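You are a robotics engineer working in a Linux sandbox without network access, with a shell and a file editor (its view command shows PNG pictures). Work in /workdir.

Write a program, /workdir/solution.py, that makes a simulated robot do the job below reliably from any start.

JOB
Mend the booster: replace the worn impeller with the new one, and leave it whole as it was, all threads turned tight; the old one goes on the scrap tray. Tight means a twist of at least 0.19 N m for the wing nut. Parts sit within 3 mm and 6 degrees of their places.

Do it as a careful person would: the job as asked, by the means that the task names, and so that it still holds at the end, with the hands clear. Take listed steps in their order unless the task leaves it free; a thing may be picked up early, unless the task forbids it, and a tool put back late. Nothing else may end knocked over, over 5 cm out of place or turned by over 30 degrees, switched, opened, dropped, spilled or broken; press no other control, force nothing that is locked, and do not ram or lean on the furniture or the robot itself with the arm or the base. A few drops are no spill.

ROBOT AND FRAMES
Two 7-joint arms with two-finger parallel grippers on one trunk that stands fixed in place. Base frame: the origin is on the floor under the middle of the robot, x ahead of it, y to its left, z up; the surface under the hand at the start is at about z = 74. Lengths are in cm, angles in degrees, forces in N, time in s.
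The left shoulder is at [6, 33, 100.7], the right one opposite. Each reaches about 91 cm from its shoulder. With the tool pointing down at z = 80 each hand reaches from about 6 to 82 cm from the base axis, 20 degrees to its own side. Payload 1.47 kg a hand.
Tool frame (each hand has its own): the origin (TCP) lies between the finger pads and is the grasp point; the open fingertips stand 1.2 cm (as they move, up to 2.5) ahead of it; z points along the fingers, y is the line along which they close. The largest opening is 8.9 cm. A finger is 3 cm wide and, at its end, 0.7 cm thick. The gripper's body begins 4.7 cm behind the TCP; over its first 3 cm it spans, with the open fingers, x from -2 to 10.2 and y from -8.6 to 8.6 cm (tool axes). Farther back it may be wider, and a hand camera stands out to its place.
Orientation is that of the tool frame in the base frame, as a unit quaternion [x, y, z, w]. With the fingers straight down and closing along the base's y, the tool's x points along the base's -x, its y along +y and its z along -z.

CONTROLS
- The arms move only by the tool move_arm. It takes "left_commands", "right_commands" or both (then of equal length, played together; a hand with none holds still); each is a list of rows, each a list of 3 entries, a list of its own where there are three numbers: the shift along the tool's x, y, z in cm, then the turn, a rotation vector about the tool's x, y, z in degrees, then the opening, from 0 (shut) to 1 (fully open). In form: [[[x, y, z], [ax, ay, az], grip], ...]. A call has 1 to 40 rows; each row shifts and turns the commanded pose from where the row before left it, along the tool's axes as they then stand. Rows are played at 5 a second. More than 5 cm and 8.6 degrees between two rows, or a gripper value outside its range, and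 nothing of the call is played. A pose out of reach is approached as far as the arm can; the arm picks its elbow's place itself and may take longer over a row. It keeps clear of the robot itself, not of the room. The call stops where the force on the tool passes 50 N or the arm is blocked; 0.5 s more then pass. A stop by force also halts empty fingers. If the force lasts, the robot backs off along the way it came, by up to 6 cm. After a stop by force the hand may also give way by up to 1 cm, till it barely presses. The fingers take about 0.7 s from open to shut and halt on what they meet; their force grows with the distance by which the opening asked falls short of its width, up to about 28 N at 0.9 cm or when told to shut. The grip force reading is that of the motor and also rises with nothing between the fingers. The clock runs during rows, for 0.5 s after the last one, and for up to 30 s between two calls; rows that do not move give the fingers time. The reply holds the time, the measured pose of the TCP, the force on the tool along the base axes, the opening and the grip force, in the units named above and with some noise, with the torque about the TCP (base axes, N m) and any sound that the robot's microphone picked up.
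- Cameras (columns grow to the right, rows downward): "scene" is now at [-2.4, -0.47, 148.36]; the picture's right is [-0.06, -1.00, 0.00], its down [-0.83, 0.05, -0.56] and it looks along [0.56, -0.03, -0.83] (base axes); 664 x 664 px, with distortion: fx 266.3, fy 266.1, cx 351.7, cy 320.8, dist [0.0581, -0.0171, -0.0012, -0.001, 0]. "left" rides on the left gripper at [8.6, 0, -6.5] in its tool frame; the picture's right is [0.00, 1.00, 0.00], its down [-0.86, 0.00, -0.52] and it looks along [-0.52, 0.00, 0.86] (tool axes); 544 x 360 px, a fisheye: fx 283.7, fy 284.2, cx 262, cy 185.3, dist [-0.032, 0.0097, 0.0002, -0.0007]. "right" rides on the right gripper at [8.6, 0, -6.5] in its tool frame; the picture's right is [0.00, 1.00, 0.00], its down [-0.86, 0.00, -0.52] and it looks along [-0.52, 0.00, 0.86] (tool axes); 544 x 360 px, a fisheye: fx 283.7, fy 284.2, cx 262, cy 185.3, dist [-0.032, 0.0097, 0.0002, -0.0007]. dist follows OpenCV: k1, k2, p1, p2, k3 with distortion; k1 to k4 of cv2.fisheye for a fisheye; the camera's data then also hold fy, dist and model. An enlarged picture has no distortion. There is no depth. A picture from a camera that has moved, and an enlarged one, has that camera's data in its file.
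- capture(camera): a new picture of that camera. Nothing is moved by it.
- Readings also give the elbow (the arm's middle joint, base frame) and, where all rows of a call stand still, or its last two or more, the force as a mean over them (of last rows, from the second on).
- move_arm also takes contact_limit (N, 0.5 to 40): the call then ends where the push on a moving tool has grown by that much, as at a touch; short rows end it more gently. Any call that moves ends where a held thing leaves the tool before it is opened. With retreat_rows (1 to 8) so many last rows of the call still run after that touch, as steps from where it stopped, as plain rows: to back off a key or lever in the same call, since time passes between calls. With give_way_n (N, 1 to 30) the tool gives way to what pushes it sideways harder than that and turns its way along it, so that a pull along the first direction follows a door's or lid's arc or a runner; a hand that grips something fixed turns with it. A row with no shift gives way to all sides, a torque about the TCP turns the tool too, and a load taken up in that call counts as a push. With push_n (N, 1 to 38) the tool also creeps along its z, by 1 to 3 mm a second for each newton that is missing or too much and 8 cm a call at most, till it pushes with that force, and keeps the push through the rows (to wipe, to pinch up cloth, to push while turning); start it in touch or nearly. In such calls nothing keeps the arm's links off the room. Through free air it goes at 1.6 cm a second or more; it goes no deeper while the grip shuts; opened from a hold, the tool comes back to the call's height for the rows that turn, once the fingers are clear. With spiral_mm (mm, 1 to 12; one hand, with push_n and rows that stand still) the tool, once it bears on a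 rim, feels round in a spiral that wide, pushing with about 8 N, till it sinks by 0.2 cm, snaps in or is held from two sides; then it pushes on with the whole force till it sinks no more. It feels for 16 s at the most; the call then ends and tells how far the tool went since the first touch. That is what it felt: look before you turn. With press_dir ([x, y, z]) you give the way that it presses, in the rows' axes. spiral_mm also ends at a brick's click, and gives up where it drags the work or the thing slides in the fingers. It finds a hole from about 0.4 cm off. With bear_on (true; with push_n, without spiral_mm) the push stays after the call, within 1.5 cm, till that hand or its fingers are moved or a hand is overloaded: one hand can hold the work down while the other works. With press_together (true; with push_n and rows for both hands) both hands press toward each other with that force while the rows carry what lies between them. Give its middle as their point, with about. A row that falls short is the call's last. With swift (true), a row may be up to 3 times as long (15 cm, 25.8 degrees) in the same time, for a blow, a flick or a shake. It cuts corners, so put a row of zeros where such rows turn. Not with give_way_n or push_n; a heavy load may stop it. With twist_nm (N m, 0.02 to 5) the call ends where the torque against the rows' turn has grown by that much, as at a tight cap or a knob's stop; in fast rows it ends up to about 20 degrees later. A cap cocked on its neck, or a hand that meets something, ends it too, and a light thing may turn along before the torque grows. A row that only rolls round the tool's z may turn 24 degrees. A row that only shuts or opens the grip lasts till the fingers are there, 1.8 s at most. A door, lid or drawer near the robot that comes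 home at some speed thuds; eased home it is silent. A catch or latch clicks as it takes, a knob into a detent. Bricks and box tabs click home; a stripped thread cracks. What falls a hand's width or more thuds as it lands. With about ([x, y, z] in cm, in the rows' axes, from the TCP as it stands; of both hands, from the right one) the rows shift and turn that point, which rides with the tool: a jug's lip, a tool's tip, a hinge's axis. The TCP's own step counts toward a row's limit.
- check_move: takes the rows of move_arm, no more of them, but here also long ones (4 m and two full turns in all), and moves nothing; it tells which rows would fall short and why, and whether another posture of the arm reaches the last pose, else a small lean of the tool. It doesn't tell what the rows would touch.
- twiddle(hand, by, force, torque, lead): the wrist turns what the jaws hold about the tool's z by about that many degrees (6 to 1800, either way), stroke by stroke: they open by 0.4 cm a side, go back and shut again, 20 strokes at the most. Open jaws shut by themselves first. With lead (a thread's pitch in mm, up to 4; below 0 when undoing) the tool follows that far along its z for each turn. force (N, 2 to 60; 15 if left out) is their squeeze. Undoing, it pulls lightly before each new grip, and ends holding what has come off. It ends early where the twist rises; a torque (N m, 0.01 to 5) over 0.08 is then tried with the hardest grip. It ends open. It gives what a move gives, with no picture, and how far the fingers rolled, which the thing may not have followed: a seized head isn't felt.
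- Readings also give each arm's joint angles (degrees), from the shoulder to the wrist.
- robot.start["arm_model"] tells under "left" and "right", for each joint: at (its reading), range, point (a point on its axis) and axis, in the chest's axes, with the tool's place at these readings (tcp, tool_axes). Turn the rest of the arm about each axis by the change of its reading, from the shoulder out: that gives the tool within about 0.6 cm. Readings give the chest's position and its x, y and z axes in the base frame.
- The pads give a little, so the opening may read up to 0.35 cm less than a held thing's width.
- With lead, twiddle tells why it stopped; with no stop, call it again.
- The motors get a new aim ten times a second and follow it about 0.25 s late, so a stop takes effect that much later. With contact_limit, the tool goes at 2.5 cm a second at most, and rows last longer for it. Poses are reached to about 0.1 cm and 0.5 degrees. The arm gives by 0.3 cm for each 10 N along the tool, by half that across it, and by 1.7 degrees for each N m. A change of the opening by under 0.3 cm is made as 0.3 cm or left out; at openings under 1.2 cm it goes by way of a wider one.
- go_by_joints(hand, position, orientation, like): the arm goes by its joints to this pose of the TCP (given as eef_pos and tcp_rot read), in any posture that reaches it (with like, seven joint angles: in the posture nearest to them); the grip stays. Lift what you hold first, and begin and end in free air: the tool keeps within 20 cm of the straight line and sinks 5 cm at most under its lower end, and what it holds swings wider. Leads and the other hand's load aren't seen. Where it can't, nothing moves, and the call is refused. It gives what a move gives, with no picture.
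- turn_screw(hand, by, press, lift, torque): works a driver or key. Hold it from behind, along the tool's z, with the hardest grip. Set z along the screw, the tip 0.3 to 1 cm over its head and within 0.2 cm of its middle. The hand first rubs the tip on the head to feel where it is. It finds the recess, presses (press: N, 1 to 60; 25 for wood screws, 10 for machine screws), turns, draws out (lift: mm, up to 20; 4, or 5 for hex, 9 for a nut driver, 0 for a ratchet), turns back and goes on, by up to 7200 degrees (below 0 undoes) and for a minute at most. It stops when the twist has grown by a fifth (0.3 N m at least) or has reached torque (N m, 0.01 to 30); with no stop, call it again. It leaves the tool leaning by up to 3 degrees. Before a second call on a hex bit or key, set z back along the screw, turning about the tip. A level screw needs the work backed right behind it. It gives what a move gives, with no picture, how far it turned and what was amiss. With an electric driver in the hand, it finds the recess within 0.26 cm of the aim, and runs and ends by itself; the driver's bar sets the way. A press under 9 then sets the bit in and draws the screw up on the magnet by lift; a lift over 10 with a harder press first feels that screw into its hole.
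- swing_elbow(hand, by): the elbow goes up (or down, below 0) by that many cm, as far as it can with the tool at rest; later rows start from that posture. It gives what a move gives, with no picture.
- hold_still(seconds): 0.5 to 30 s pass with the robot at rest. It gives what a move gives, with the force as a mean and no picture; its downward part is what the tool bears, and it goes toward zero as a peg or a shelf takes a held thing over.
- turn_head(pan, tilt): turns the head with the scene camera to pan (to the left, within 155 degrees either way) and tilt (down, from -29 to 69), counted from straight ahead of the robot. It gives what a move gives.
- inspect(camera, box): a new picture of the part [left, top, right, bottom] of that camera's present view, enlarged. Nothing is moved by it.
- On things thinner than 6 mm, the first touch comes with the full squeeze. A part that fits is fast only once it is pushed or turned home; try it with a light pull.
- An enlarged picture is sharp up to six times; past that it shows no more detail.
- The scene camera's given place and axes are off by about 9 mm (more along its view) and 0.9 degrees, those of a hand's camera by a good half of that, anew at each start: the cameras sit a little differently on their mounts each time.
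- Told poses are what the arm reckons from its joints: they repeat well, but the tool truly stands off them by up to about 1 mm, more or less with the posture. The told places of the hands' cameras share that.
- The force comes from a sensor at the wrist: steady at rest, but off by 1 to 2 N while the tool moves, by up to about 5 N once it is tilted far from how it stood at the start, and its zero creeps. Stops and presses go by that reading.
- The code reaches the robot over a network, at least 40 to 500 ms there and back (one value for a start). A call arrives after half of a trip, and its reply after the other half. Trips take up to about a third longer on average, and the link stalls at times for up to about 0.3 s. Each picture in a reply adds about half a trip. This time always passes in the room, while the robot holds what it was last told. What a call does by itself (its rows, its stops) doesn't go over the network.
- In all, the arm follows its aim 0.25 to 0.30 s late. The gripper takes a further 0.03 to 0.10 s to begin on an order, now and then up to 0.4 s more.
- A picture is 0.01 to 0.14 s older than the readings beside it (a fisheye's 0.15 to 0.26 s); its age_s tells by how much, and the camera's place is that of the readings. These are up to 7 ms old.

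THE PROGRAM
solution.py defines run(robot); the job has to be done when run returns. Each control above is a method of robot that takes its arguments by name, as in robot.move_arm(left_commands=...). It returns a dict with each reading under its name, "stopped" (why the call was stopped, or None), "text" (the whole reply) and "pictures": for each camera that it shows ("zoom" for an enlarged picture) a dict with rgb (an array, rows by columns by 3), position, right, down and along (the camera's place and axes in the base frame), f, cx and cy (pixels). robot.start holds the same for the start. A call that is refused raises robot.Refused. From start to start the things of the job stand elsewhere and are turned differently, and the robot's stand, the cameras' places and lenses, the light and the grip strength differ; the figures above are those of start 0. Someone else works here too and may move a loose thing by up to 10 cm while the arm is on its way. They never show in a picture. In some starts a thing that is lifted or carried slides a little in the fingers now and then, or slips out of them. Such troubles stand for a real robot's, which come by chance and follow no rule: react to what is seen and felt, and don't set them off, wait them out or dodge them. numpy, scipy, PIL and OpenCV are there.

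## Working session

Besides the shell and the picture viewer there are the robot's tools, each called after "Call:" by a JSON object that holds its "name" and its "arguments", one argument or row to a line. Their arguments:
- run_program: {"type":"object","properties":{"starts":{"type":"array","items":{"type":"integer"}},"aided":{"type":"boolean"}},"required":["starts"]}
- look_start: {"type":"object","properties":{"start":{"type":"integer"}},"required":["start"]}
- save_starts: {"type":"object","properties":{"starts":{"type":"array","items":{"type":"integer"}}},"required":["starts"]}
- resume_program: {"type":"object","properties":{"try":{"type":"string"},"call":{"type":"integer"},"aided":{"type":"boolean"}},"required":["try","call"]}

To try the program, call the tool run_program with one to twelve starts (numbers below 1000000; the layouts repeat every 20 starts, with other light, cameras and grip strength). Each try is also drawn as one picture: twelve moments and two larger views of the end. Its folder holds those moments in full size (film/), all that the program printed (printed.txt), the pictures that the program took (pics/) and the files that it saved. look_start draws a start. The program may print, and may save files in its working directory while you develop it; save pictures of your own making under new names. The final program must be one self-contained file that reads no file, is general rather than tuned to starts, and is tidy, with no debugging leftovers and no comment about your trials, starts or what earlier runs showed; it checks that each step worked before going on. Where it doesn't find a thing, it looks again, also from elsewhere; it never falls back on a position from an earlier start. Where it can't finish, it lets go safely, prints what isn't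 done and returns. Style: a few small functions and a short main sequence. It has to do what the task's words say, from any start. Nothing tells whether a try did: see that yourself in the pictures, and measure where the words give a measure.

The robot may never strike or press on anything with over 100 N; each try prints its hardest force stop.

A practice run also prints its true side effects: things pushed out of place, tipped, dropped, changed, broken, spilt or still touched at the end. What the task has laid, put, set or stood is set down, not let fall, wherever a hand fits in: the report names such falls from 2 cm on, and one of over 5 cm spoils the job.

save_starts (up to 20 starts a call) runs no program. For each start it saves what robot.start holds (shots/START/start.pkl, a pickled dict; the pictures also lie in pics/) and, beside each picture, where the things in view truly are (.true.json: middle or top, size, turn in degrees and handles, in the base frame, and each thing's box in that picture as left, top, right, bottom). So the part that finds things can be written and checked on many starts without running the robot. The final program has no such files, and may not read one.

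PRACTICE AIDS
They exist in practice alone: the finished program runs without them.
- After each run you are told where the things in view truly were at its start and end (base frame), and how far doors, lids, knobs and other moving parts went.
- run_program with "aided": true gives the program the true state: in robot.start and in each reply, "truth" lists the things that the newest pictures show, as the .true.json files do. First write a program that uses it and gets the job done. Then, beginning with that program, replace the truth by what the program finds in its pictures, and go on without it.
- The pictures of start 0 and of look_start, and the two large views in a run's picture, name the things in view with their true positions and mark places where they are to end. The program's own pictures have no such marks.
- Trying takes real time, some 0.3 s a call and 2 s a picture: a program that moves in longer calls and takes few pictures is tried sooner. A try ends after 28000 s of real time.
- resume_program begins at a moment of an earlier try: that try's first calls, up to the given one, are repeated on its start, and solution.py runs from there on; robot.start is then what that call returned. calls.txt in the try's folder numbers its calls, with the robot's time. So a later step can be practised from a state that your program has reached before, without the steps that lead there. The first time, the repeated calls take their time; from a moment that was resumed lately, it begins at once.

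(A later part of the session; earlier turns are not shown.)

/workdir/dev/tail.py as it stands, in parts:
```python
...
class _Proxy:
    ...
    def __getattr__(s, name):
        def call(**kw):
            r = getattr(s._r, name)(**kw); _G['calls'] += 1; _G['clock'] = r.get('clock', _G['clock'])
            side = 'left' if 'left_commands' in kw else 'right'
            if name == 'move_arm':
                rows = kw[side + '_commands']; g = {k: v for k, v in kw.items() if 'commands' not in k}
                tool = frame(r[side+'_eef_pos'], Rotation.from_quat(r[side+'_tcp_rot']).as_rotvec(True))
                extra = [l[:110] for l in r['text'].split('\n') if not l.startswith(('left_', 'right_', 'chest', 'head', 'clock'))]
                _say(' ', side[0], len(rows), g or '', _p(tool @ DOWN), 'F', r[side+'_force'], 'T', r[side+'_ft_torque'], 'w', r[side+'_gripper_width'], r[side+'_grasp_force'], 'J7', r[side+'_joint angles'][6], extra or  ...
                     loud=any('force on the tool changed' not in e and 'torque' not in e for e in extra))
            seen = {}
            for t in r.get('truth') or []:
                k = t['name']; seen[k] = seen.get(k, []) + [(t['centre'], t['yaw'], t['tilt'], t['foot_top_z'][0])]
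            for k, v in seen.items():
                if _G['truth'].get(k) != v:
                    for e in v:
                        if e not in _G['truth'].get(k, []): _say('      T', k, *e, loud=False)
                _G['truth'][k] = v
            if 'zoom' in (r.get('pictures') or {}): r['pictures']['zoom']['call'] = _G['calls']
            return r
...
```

View /workdir/runs/015_start2/film.png

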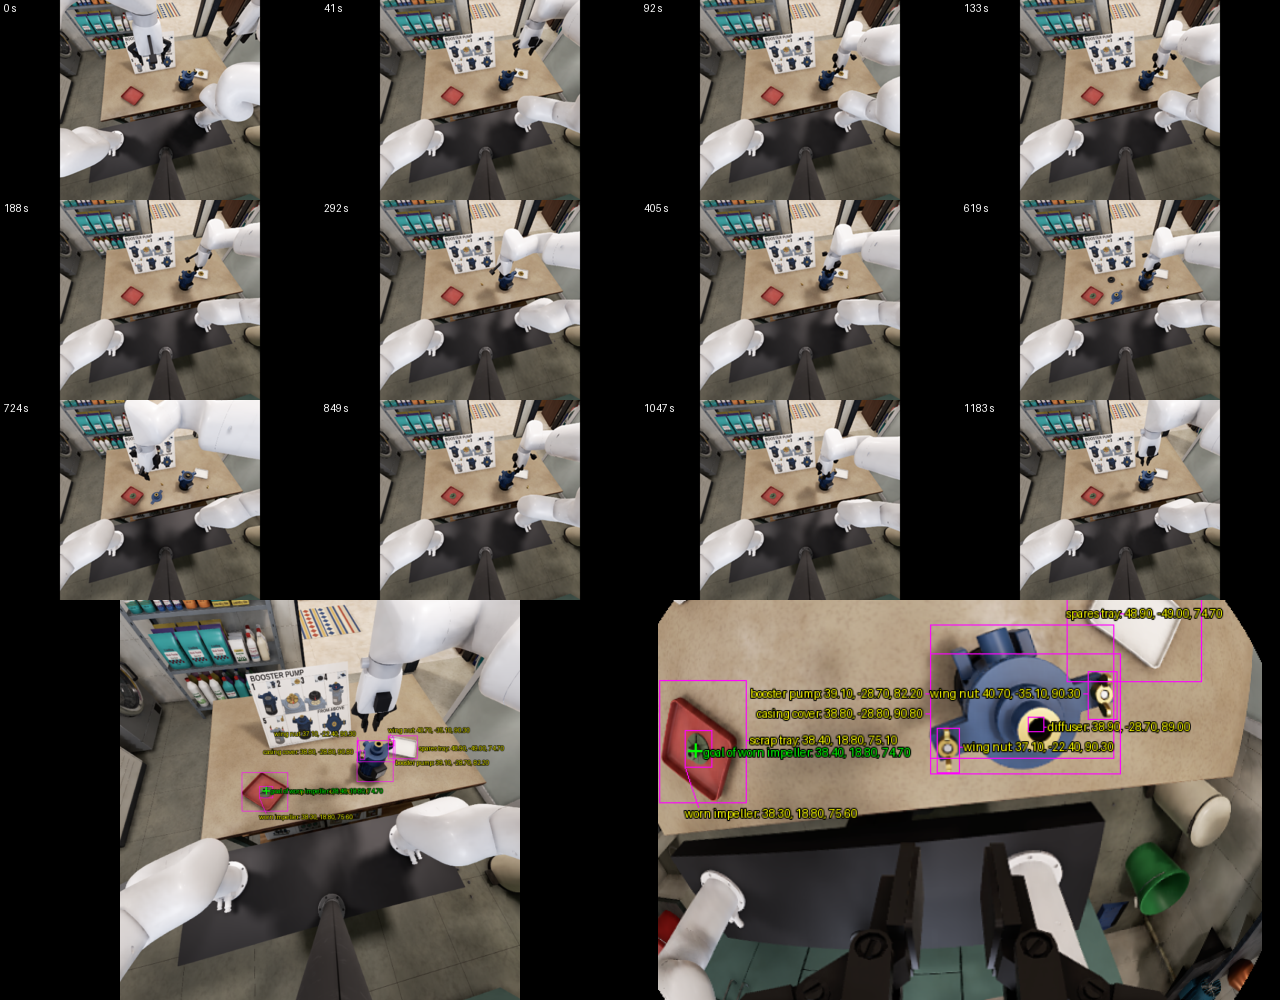

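```bash
cd /workdir
sed -i "s/if not l.startswith(('left_', 'right_', 'chest', 'head', 'clock'))/if not l.startswith(('left_', 'right_', 'chest', 'head', 'clock', 'left joints', 'right joints'))/" dev/tail.py
ls -l --time-style=full-iso runs/015_start2 | cut -c24-100; ls -lt --time-style=full-iso runs/015_start2/pics/*.png | awk '{print $7,$9}' | sed -n '1p;10p;20p;30p;40p;50p;$p'; ls runs/015_start2/pics/*.png | wc -l; grep -v '\]   [rl] ' runs/015_start2/brief.txt | sed -n '21,200p' | grep -v grasp | cut -c1-125
```

```text
t  147331 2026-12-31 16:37:43.553465986 +0000 brief.txt
t   15254 1970-01-01 00:00:00.000000000 +0000 calls.txt
t  168154 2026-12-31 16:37:43.543458761 +0000 detail.txt
t    4096 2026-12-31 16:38:19.797686172 +0000 film
t 1251124 1970-01-01 00:00:00.000000000 +0000 film.png
t  131076 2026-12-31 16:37:43.551439733 +0000 fits.pkl
t    4096 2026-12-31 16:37:41.738224441 +0000 pics
t       1 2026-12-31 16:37:43.553465986 +0000 printed.txt
t   36594 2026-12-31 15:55:58.245622172 +0000 solution.py
00:00:00.000000000 runs/015_start2/pics/000_left.png
00:00:00.000000000 runs/015_start2/pics/020_zoom.png
00:00:00.000000000 runs/015_start2/pics/270_zoom.png
00:00:00.000000000 runs/015_start2/pics/361_zoom.png
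00:00:00.000000000 runs/015_start2/pics/417_zoom.png
00:00:00.000000000 runs/015_start2/pics/488_zoom.png
00:00:00.000000000 runs/015_start2/pics/791_zoom.png
74
[12 34s] take_off right wing nut
[14 41s]    find NUT pic 14 0.80 [40.74, -35.11, 89.3] [0.0, 0.0] h15.5 d [0.03, -0.01, 0.0] [0.0, 0.0, -0.0]
[16 43s]    find NUT pic 16 0.92 [40.72, -35.11, 89.3] [-0.0, 0.0] h15.2 d [-0.02, 0.01, -0.0] [-0.0, 0.0, -0.3]
[20 51s]   -> [0.0, -0.1, 0.0]
[20 51s] unscrew
[106 190s]    refine NUT pic 106 0.78 [40.7, -35.21, 96.13] [0.6, 2.4] h87.2 d [0.01, -0.01, 0.01] [3.1, 1.9, 2.3]
[106 190s] free_spot right wing nut
[107 190s]   -> [44.5, -8.5, 74.0] [0.0, 0.0] h0.0
[109 195s] lower
[110 195s]    refine NUT pic 110 0.86 [44.29, -8.65, 77.79] [0.9, -0.1] h31.1 d [-0.1, -0.01, -0.17] [0.7, -0.0, 1.3]
[118 209s]   -> 0.01
[120 212s] take_off left wing nut
[123 215s]    find NUT pic 123 0.81 [37.18, -22.39, 89.3] [-0.0, 0.0] h15.9 d [0.02, 0.0, 0.0] [-0.0, 0.0, 0.4]
[125 218s]    find NUT pic 125 0.90 [37.12, -22.43, 89.29] [-0.0, 0.0] h16.1 d [-0.08, -0.03, -0.01] [-0.0, 0.0, 0.1]
[131 228s]   -> [0.0, 0.0, -0.1]
[131 228s] unscrew
[212 364s]    refine NUT pic 212 0.75 [37.19, -22.5, 96.3] [0.8, 1.7] h109.0 d [-0.05, -0.16, 0.13] [0.3, 2.8, 2.7]
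[212 364s] free_spot left wing nut
[213 364s]   -> [32.5, -48.75, 74.0] [0.0, 0.0] h0.0
[215 371s] lower
[216 371s]    refine NUT pic 216 0.80 [32.3, -48.65, 78.01] [-1.9, 3.9] h-28.5 d [-0.14, -0.07, 0.04] [-2.0, 3.8, 1.8]
[226 388s]   -> -0.06
[228 390s] take_off cover
[231 394s]    find COVER pic 231 0.91 [38.88, -28.76, 88.48] [0.0, 0.0] h15.7 d [-0.06, 0.01, -0.02] [0.0, 0.0, 0.1]
[233 400s]    find COVER pic 233 0.85 [38.9, -28.76, 88.46] [0.0, 0.0] h15.9 d [0.02, -0.0, -0.02] [0.0, 0.0, 0.2]
[239 410s]   -> [0.0, -0.5, -0.3]
[258 434s]    refine COVER pic 258 0.95 [38.84, -28.71, 94.96] [0.2, -0.0] h15.9 d [0.02, 0.02, 0.08] [0.2, -0.2, -0.0]
[258 434s] free_spot cover
[259 434s]   -> [33.0, -1.5, 74.0] [0.0, 0.0] h0.0
[261 439s] lower
[262 439s]    refine COVER pic 262 0.92 [33.01, -1.5, 77.93] [0.1, -0.0] h44.7 d [-0.01, -0.02, -0.14] [0.0, -0.1, -0.2]
[272 456s]   -> -0.05
[274 459s] take_off diffuser
[277 462s]    find DIFFUSER pic 277 0.97 [38.92, -28.73, 87.87] [-0.0, -0.0] h22.1 d [-0.01, 0.03, -0.03] [0.0, -0.0, 6.6]
[280 466s]    find DIFFUSER pic 280 0.99 [38.89, -28.77, 87.85] [0.0, -0.0] h20.8 d [-0.04, -0.02, -0.01] [0.0, -0.0, -1.4]
[284 474s]   -> [0.1, -0.1, -0.3]
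[303 498s]    refine DIFFUSER pic 303 0.85 [38.87, -28.69, 96.6] [0.1, -0.9] h20.6 d [0.1, 0.02, 0.07] [-0.0, -1.1, -0.1]
[303 498s] free_spot diffuser
[304 498s]   -> [52.5, 0.5, 74.0] [0.0, 0.0] h0.0
[306 503s] lower
[307 503s]    refine DIFFUSER pic 307 0.91 [52.39, 0.48, 77.99] [-0.2, 1.3] h30.5 d [-0.03, -0.02, -0.03] [-0.2, 1.1, 0.1]
[314 517s]   -> 0.05
[316 519s] scrap worn impeller
[322 526s]    find IMPELLER pic 322 0.91 [38.94, -28.77, 86.8] [-0.0, -0.0] h17.8 d [-0.01, -0.02, 0.0] [-0.0, -0.0, 2.3]
[325 530s]    find IMPELLER pic 325 0.88 [38.89, -28.74, 86.82] [-0.0, 0.0] h16.1 d [-0.03, 0.04, 0.01] [-0.0, 0.0, -1.7]
[328 536s]   -> [0.0, -0.2, -0.2]
[346 559s]    refine IMPELLER pic 346 0.90 [38.99, -28.8, 96.51] [0.0, 0.1] h16.0 d [0.02, -0.07, 0.06] [0.0, 0.1, -0.1]
[349 565s] lower
[350 565s]    refine IMPELLER pic 350 0.99 [38.23, 18.69, 78.35] [0.1, 0.2] h59.8 d [-0.06, -0.0, -0.12] [0.1, 0.1, -0.0]
[360 581s]   -> -0.01
[364 585s]    find IMPELLER pic 364 0.99 [38.27, 18.81, 74.38] [0.3, -0.0] h60.0 d [0.06, 0.07, -0.0] [-0.0, 0.0, 0.0]
[367 589s] put_on new impeller
[369 592s]    find PUMP pic 369 0.92 [38.9, -28.8, 73.97] [0.0, -0.0] h15.6 d [-0.05, -0.04, -0.03] [0.0, -0.0, 0.1]
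[372 596s]    find IMPELLER pic 372 0.99 [48.92, -48.88, 74.4] [0.0, 0.0] h28.2 d [1.17, 0.87, -0.0] [0.0, 0.0, 28.2]
[374 599s]    find IMPELLER pic 374 0.94 [48.9, -48.93, 74.34] [0.1, -0.0] h30.5 d [-0.04, -0.04, -0.06] [0.1, 0.0, 2.4]
[380 609s]   -> [0.0, -0.1, -0.5]
[382 611s]    refine IMPELLER pic 382 0.95 [49.02, -48.84, 96.58] [0.5, 0.1] h30.4 d [0.08, -0.05, 0.19] [0.3, -0.2, -0.0]
[385 614s]    find PUMP pic 385 0.82 [38.85, -28.76, 73.88] [-0.0, -0.0] h16.0 d [-0.04, 0.04, -0.08] [-0.0, -0.0, 0.4]
[385 614s] lower
[386 614s]    refine IMPELLER pic 386 0.95 [37.07, -29.42, 94.74] [-0.1, -0.0] h75.5 d [-0.06, 0.02, -0.12] [-0.1, 0.1, 0.2]
[421 664s]   -> 0.09
[424 668s]    find IMPELLER pic 424 0.98 [38.98, -28.75, 86.84] [-0.1, -0.1] h75.9 d [0.07, -0.07, 0.03] [1.0, 0.3, -0.1]
[424 668s] put_on diffuser
[426 670s]    find PUMP pic 426 0.94 [38.87, -28.73, 73.88] [0.0, -0.0] h16.0 d [0.03, 0.03, -0.0] [0.0, -0.0, -0.0]
[428 674s]    find DIFFUSER pic 428 0.99 [52.48, 0.67, 74.05] [0.1, 0.0] h30.7 d [0.06, 0.1, -0.0] [0.0, -0.0, 0.8]
[430 677s]    find DIFFUSER pic 430 0.94 [52.42, 0.45, 73.85] [0.0, 0.0] h29.2 d [-0.16, -0.16, -0.2] [0.0, 0.0, -1.5]
[436 687s]   -> [0.0, -0.6, -0.5]
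[438 689s]    refine DIFFUSER pic 438 0.89 [52.41, 0.56, 96.95] [-0.1, 0.4] h29.4 d [0.18, 0.07, 0.24] [-0.0, 0.3, 0.0]
[441 693s]    find PUMP pic 441 0.82 [38.92, -28.82, 73.92] [-0.0, -0.0] h15.9 d [0.02, -0.1, 0.04] [-0.0, -0.0, -0.1]
[441 693s] lower
[442 693s]    refine DIFFUSER pic 442 0.90 [35.33, -29.69, 95.79] [0.1, 0.0] h16.5 d [-0.1, -0.02, -0.1] [-0.1, 0.1, 0.0]
[454 715s]   -> -0.03
[457 717s]    find DIFFUSER pic 457 0.98 [38.91, -28.72, 87.88] [-0.1, -0.2] h15.6 d [0.01, 0.05, -0.03] [0.0, 0.0, -0.2]
[457 717s] put_on cover
[459 719s]    find PUMP pic 459 0.89 [38.86, -28.76, 73.91] [0.0, 0.0] h15.7 d [-0.04, 0.08, -0.01] [0.0, 0.0, -0.2]
[461 724s]    find COVER pic 461 0.95 [32.94, -1.31, 73.95] [-0.3, -0.2] h45.3 d [0.08, 0.16, -0.0] [-0.0, 0.0, 0.1]
[463 728s]    find COVER pic 463 0.93 [33.01, -1.43, 73.99] [-0.0, -0.0] h45.1 d [-0.04, -0.12, 0.04] [-0.0, -0.0, -0.2]
[469 739s]   -> [0.1, -0.5, -0.7]
[471 741s]    refine COVER pic 471 0.94 [33.06, -1.47, 94.67] [0.2, -0.4] h45.3 d [0.12, -0.07, 0.05] [0.0, -0.5, 0.1]
[473 744s]    find PUMP pic 473 0.91 [38.91, -28.75, 73.9] [0.0, -0.0] h15.9 d [0.05, -0.0, -0.0] [0.0, -0.0, 0.2]
[473 744s] lower
[474 744s]    refine COVER pic 474 0.95 [35.87, -29.51, 96.51] [-0.1, -0.1] h15.9 d [-0.02, 0.08, -0.05] [-0.1, 0.1, 0.1]
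[489 770s]   -> -0.05
[492 772s]    find COVER pic 492 0.94 [38.85, -28.84, 88.51] [0.1, 0.2] h15.9 d [0.06, -0.06, 0.06] [-0.0, 0.0, -0.2]
[492 772s] put_on right wing nut
[494 776s]    find COVER pic 494 0.91 [38.82, -28.83, 88.49] [0.0, 0.0] h15.7 d [-0.03, 0.02, -0.02] [0.0, 0.0, -0.1]
[496 781s]    find NUT pic 496 0.79 [44.57, -8.45, 74.01] [0.2, -0.1] h30.7 d [-0.01, 0.07, -0.0] [0.0, -0.0, 0.9]
[498 784s]    find NUT pic 498 0.93 [44.59, -8.49, 73.98] [-0.0, 0.0] h31.1 d [-0.0, -0.05, -0.02] [-0.0, 0.0, 0.4]
[502 792s]   -> [-0.1, -0.6, -0.5]
[504 794s]    refine NUT pic 504 0.75 [44.57, -8.47, 96.04] [-0.1, 2.0] h31.0 d [0.03, 0.03, 0.02] [-0.1, 2.0, -0.1]
[506 797s]    find STUD pic 506 1.00 [40.73, -35.13, 90.39] [0.0, -0.0] h34.0 d [0.13, -0.02, -0.01] [0.0, -0.0, 3.3]
[506 797s] lower
[507 797s]    refine NUT pic 507 0.74 [40.36, -35.38, 97.29] [0.2, 2.0] h31.9 d [0.07, 0.0, 0.06] [0.2, 2.0, 0.8]
[515 812s]   -> 0.72
[515 812s] screw_tight
[603 968s]    find NUT pic 603 0.93 [40.69, -35.14, 89.2] [-0.0, 0.4] h1.4 d [-0.13, 0.06, 0.0] [0.0, 0.0, -1.0]
[603 968s] put_on left wing nut
[605 970s]    find COVER pic 605 0.90 [38.82, -28.85, 88.48] [0.0, 0.0] h15.6 d [-0.0, -0.02, -0.0] [0.0, 0.0, -0.1]
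[607 975s]    find NUT pic 607 0.79 [32.32, -48.77, 73.94] [0.2, -0.3] h-27.4 d [-0.08, -0.08, 0.0] [0.0, -0.0, 2.4]
[609 978s]    find NUT pic 609 0.92 [32.35, -48.72, 73.94] [-0.0, 0.0] h-27.6 d [0.01, 0.06, -0.0] [-0.0, 0.0, -0.2]
[612 985s]   -> [0.2, -0.8, -0.5]
[614 987s]    refine NUT pic 614 0.84 [32.37, -48.6, 96.29] [0.5, 2.9] h-27.0 d [0.07, 0.05, 0.19] [0.6, 2.8, 0.5]
[616 990s]    find STUD pic 616 1.00 [37.09, -22.44, 90.4] [0.0, -0.0] h30.9 d [0.07, 0.02, -0.0] [0.0, -0.0, 0.3]
[616 990s] lower
[617 990s]    refine NUT pic 617 0.90 [36.73, -22.75, 97.41] [-0.1, 1.9] h31.6 d [-0.04, 0.02, 0.06] [-0.0, 2.1, 0.9]
[630 1011s]   -> 0.66
[630 1011s] screw_tight
[731 1181s]    find NUT pic 731 0.91 [37.11, -22.39, 89.29] [-0.4, -1.3] h-3.5 d [-0.02, 0.25, -0.01] [0.4, 0.0, -0.2]
```

```bash
cd /workdir && cat > dev/d.sh <<'E'
#!/bin/sh
# d.sh run from to [T] : detail lines of these calls
awk -v a=$2 -v b=$3 '{n=substr($1,2)+0} n>=a&&n<=b' /workdir/runs/$1*/detail.txt | sed 's/\["[a-z]* joints allow[^"]*"\]//; s/, /,/g; s/  */ /g' | if [ -z "$4" ]; then grep -v ' T [a-z]'; else cat; fi | cut -c1-${W:-150}
E
chmod +x dev/d.sh; dev/d.sh 015 327 345 | cut -c1-100; dev/d.sh 015 388 422 | cut -c1-130; grep -o '"[^"]*\(click\|sound\|thud\)[^"]*"' runs/015_start2/detail.txt | head; grep -o "'[^']*\(click\|sound\|thud\)[^']*'" runs/015_start2/detail.txt | head; ls runs/015_start2/pics | head -12; sed -n 1,8p runs/015_start2/calls.txt
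```

```text
[327 535s] r 3 [38.91,-28.78,90.36] [-0.0,-0.2] h16.2 F [0.0,-0.2,-0.2] T [0.03,0.0,0.0] w 2.83 0.0 
[328 536s] r 1 [38.91,-28.78,90.36] [-0.0,-0.2] h16.2 F [0.0,-0.2,-0.2] T [0.01,-0.02,-0.03] w 1.99 
[328 536s] -> [0.0,-0.2,-0.2]
[329 538s] r 3 [38.91,-28.78,90.36] [-0.0,-0.2] h16.2 F [-0.2,-0.2,-0.2] T [0.01,-0.04,0.0] w 1.99 2
[330 539s] r 3 [38.91,-28.78,90.36] [-0.0,-0.2] h16.2 F [0.5,-0.2,-2.9] T [0.06,-0.04,0.0] w 1.99 27
[331 540s] r 3 [38.91,-28.78,90.36] [-0.0,-0.2] h16.2 F [2.4,0.3,-7.5] T [0.04,-0.09,0.0] w 1.99 28.
[332 542s] r 3 [38.9,-28.78,90.36] [-0.0,-0.2] h16.2 F [3.6,0.4,-9.7] T [0.04,-0.1,-0.01] w 1.99 28.
[333 543s] r 3 [38.88,-28.78,90.43] [0.1,-0.1] h16.2 F [2.6,0.9,-12.2] T [0.07,-0.11,-0.01] w 1.99 2
[334 544s] r 3 [38.89,-28.79,90.55] [-0.0,-0.1] h16.2 F [2.8,-1.1,-12.5] T [0.02,-0.13,0.0] w 1.99 2
[335 546s] r 3 [38.97,-28.78,90.85] [0.1,-0.0] h16.2 F [-2.8,-0.8,-11.1] T [0.04,0.04,-0.01] w 1.99 
[336 547s] r 3 [38.96,-28.79,91.04] [0.1,-0.1] h16.2 F [-2.1,1.0,-12.4] T [0.07,0.03,-0.01] w 1.99 2
[337 548s] r 3 [38.96,-28.79,91.45] [-0.0,-0.3] h16.2 F [-1.2,-0.1,-7.2] T [0.08,0.02,-0.01] w 1.99 
[338 550s] r 3 [38.96,-28.79,91.46] [-0.0,-0.3] h16.2 F [0.5,0.1,-9.7] T [0.07,-0.05,-0.01] w 1.99 2
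[339 551s] r 3 [38.94,-28.8,91.72] [-0.0,-0.3] h16.2 F [-0.8,-0.3,-8.9] T [0.05,0.02,-0.02] w 1.99 2
[340 552s] r 3 [38.96,-28.78,91.94] [-0.0,-0.3] h16.2 F [-0.6,0.1,-6.3] T [0.04,0.0,-0.01] w 1.99 28
[341 554s] r 3 [38.97,-28.78,92.17] [-0.0,-0.3] h16.2 F [-0.9,0.1,-3.6] T [0.04,-0.01,-0.02] w 1.99 
[342 555s] r 3 [38.96,-28.75,92.33] [-0.0,-0.3] h16.2 F [-0.1,-0.4,-1.7] T [0.06,-0.02,-0.01] w 1.99
[343 556s] r 3 [38.95,-28.78,92.55] [-0.0,-0.3] h16.2 F [-0.1,-0.4,-1.7] T [0.06,-0.01,0.0] w 1.99 2
[344 558s] r 3 [38.97,-28.78,92.74] [-0.0,-0.3] h16.2 F [-0.1,-0.4,-1.6] T [0.05,-0.01,0.0] w 1.99 2
[345 559s] r 2 [38.97,-28.78,99.99] [-0.0,-0.2] h16.2 F [0.1,-0.3,-1.8] T [0.03,0.02,0.0] w 1.99 27.
[388 620s] r 1 {'contact_limit': 6} [38.94,-28.75,92.79] [-0.1,-0.6] h16.3 F [0.0,-0.4,-1.8] T [0.07,0.0,0.0] w 1.99 28.0 J7 -12.6
[389 621s] r 1 {'contact_limit': 6} [38.83,-28.72,92.7] [-0.1,-0.6] h15.7 F [0.0,-0.3,-1.9] T [0.05,0.01,-0.01] w 1.99 27.6 J7 -12
[390 622s] r 1 {'contact_limit': 6} [38.96,-28.76,92.78] [-0.1,-0.6] h15.7 F [0.1,-0.4,-2.0] T [0.05,0.03,-0.02] w 1.99 27.8 J7 -1
[391 623s] r 3 [38.96,-28.75,92.78] [-0.1,-0.6] h15.7 F [0.2,-0.4,-1.9] T [0.06,0.03,-0.01] w 1.99 27.4 J7 -12.1 
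[392 625s] r 21 {'contact_limit': 2.5} [38.9,-28.73,91.96] [-0.1,-0.6] h15.7 F [-0.2,-0.5,-0.6] T [0.05,-0.01,-0.01] w 1.99 27.5 J
[393 626s] r 3 [38.9,-28.73,91.96] [-0.1,-0.6] h15.7 F [-0.1,-0.5,-0.6] T [0.05,-0.01,-0.01] w 1.99 27.8 J7 -12.1 
[394 628s] r 3 [38.9,-28.73,91.96] [-0.1,-0.6] h15.7 F [-0.7,-0.8,2.0] T [0.06,0.04,-0.01] w 1.99 27.8 J7 -12.1 
[395 629s] r 3 [38.96,-28.75,91.85] [-0.1,-0.6] h15.7 F [-0.9,-0.9,3.4] T [0.04,0.04,-0.02] w 1.99 28.2 J7 -12.1 
[396 630s] r 3 [38.95,-28.76,91.84] [-0.1,-0.8] h15.8 F [0.1,0.7,4.6] T [0.08,0.01,-0.01] w 1.99 27.6 J7 -12.2 
[397 632s] r 3 [38.95,-28.75,91.84] [-0.2,-0.8] h15.8 F [-1.4,-1.5,7.1] T [0.02,0.04,-0.01] w 1.99 27.8 J7 -12.0 
[398 633s] r 3 [38.93,-28.76,91.68] [-0.1,-0.8] h15.8 F [-1.7,0.4,8.0] T [0.08,0.06,-0.01] w 1.99 27.6 J7 -12.2 
[399 634s] r 3 [38.95,-28.76,91.64] [-0.1,-0.8] h15.8 F [-2.7,0.4,9.8] T [0.08,0.1,-0.02] w 1.99 28.5 J7 -12.2 
[400 636s] r 3 [38.96,-28.75,91.63] [-0.2,-0.7] h15.9 F [-4.5,-2.0,13.2] T [0.01,0.16,0.0] w 1.99 28.3 J7 -12.0 
[401 637s] r 3 [38.94,-28.75,91.47] [-0.1,-1.0] h15.9 F [-3.2,-0.6,13.3] T [0.05,0.11,0.0] w 1.99 27.9 J7 -12.1 
[402 638s] r 3 [38.94,-28.75,91.44] [-0.3,-1.0] h15.9 F [-4.2,-0.8,15.7] T [0.06,0.14,0.0] w 1.99 27.7 J7 -12.1 
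[403 640s] r 3 [38.94,-28.75,91.44] [-0.2,-1.1] h15.8 F [-3.3,-1.5,17.2] T [0.03,0.12,0.0] w 1.99 28.1 J7 -12.1 
[404 641s] r 3 [38.93,-28.77,91.28] [-0.2,-1.2] h15.8 F [-3.1,-1.4,18.2] T [0.01,0.14,0.0] w 1.99 28.3 J7 -12.1 
[405 642s] r 3 [38.93,-28.77,91.12] [-0.3,-1.3] h15.8 F [-0.7,-1.8,17.1] T [-0.02,0.06,-0.01] w 1.99 28.2 J7 -12.0 
[406 644s] r 3 [38.92,-28.76,90.96] [-0.2,-1.5] h15.8 F [-0.3,0.1,16.9] T [0.06,0.05,-0.01] w 1.99 27.6 J7 -12.2 
[407 645s] r 3 [38.92,-28.76,90.8] [-0.2,-1.5] h15.8 F [-0.6,0.4,17.0] T [0.05,0.03,-0.01] w 1.99 28.1 J7 -12.2 
[408 647s] r 3 [38.93,-28.73,90.62] [-0.3,-1.5] h15.8 F [-0.7,-1.5,17.1] T [-0.01,0.06,0.0] w 1.99 27.8 J7 -12.0 
[409 648s] r 3 [38.9,-28.75,90.46] [-0.2,-1.4] h15.8 F [-0.3,0.2,17.0] T [0.06,0.02,-0.01] w 1.99 28.0 J7 -12.2 
[410 649s] r 3 [38.93,-28.77,90.29] [-0.2,-1.4] h15.8 F [-0.4,0.3,17.0] T [0.05,0.03,-0.01] w 1.99 27.9 J7 -12.2 
[411 651s] r 3 [38.93,-28.77,90.27] [-0.2,-1.2] h15.7 F [-1.1,-2.1,18.6] T [0.03,0.1,-0.02] w 1.99 28.1 J7 -12.0 
[412 652s] r 3 [38.93,-28.79,90.23] [-0.2,-1.4] h15.8 F [-1.9,-0.1,21.8] T [0.04,0.2,0.0] w 1.99 27.8 J7 -12.1 
[413 653s] r 3 [38.93,-28.79,90.22] [-0.3,-1.3] h15.8 F [-1.6,-0.7,24.0] T [0.02,0.23,-0.01] w 1.99 28.4 J7 -12.1 
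[414 655s] r 3 [38.93,-28.79,90.22] [-0.3,-1.5] h15.8 F [-3.9,-1.0,28.3] T [0.01,0.27,0.0] w 1.99 27.8 J7 -12.1 
[415 656s] r 3 [38.93,-28.79,90.22] [-0.3,-1.5] h15.8 F [-2.7,-1.9,29.5] T [-0.01,0.29,0.0] w 1.99 28.1 J7 -12.0 
[416 657s] r 3 [38.93,-28.79,90.22] [-0.4,-1.4] h15.8 F [-4.9,-2.1,33.7] T [-0.04,0.34,-0.01] w 1.99 28.2 J7 -12.0 
[417 659s] r 3 [38.93,-28.79,90.21] [-0.4,-1.4] h15.8 F [-5.6,0.3,35.5] T [-0.03,0.34,-0.04] w 1.99 28.2 J7 -12.0 
[418 660s] r 3 [38.92,-28.79,90.21] [-0.3,-1.7] h15.8 F [-5.3,-0.3,38.8] T [-0.13,0.42,-0.03] w 1.99 27.9 J7 -12.1 
[419 661s] r 3 [38.88,-28.8,90.22] [-0.3,-1.9] h15.8 F [10.9,0.9,9.9] T [-0.08,0.02,0.0] w 1.99 27.6 J7 -12.2 
[420 663s] r 3 [38.88,-28.79,90.23] [-0.4,-1.8] h15.9 F [10.0,0.1,3.5] T [-0.03,-0.16,0.02] w 1.99 27.8 J7 -12.2 
[421 664s] r 3 [38.85,-28.8,90.24] [-0.2,-1.7] h15.8 F [9.4,0.7,0.6] T [0.0,-0.17,0.0] w 1.99 28.1 J7 -12.3 
[421 664s] -> 0.09
[422 666s] r 1 [38.92,-28.79,90.21] [-0.2,-1.5] h15.8 F [0.3,-0.4,-0.4] T [0.05,0.04,-0.01] w 2.97 0.0 J7 -12.2 
000_left.json
000_left.png
000_right.json
000_right.png
000_scene.json
000_scene.png
003_zoom.json
003_zoom.png
006_zoom.json
006_zoom.png
009_zoom.json
009_zoom.png
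1 5.9 s move_arm
2 6.1 s inspect
3 11.8 s move_arm
4 12.0 s inspect
5 18.7 s move_arm
6 18.9 s inspect
7 23.9 s move_arm
8 24.0 s inspect
```

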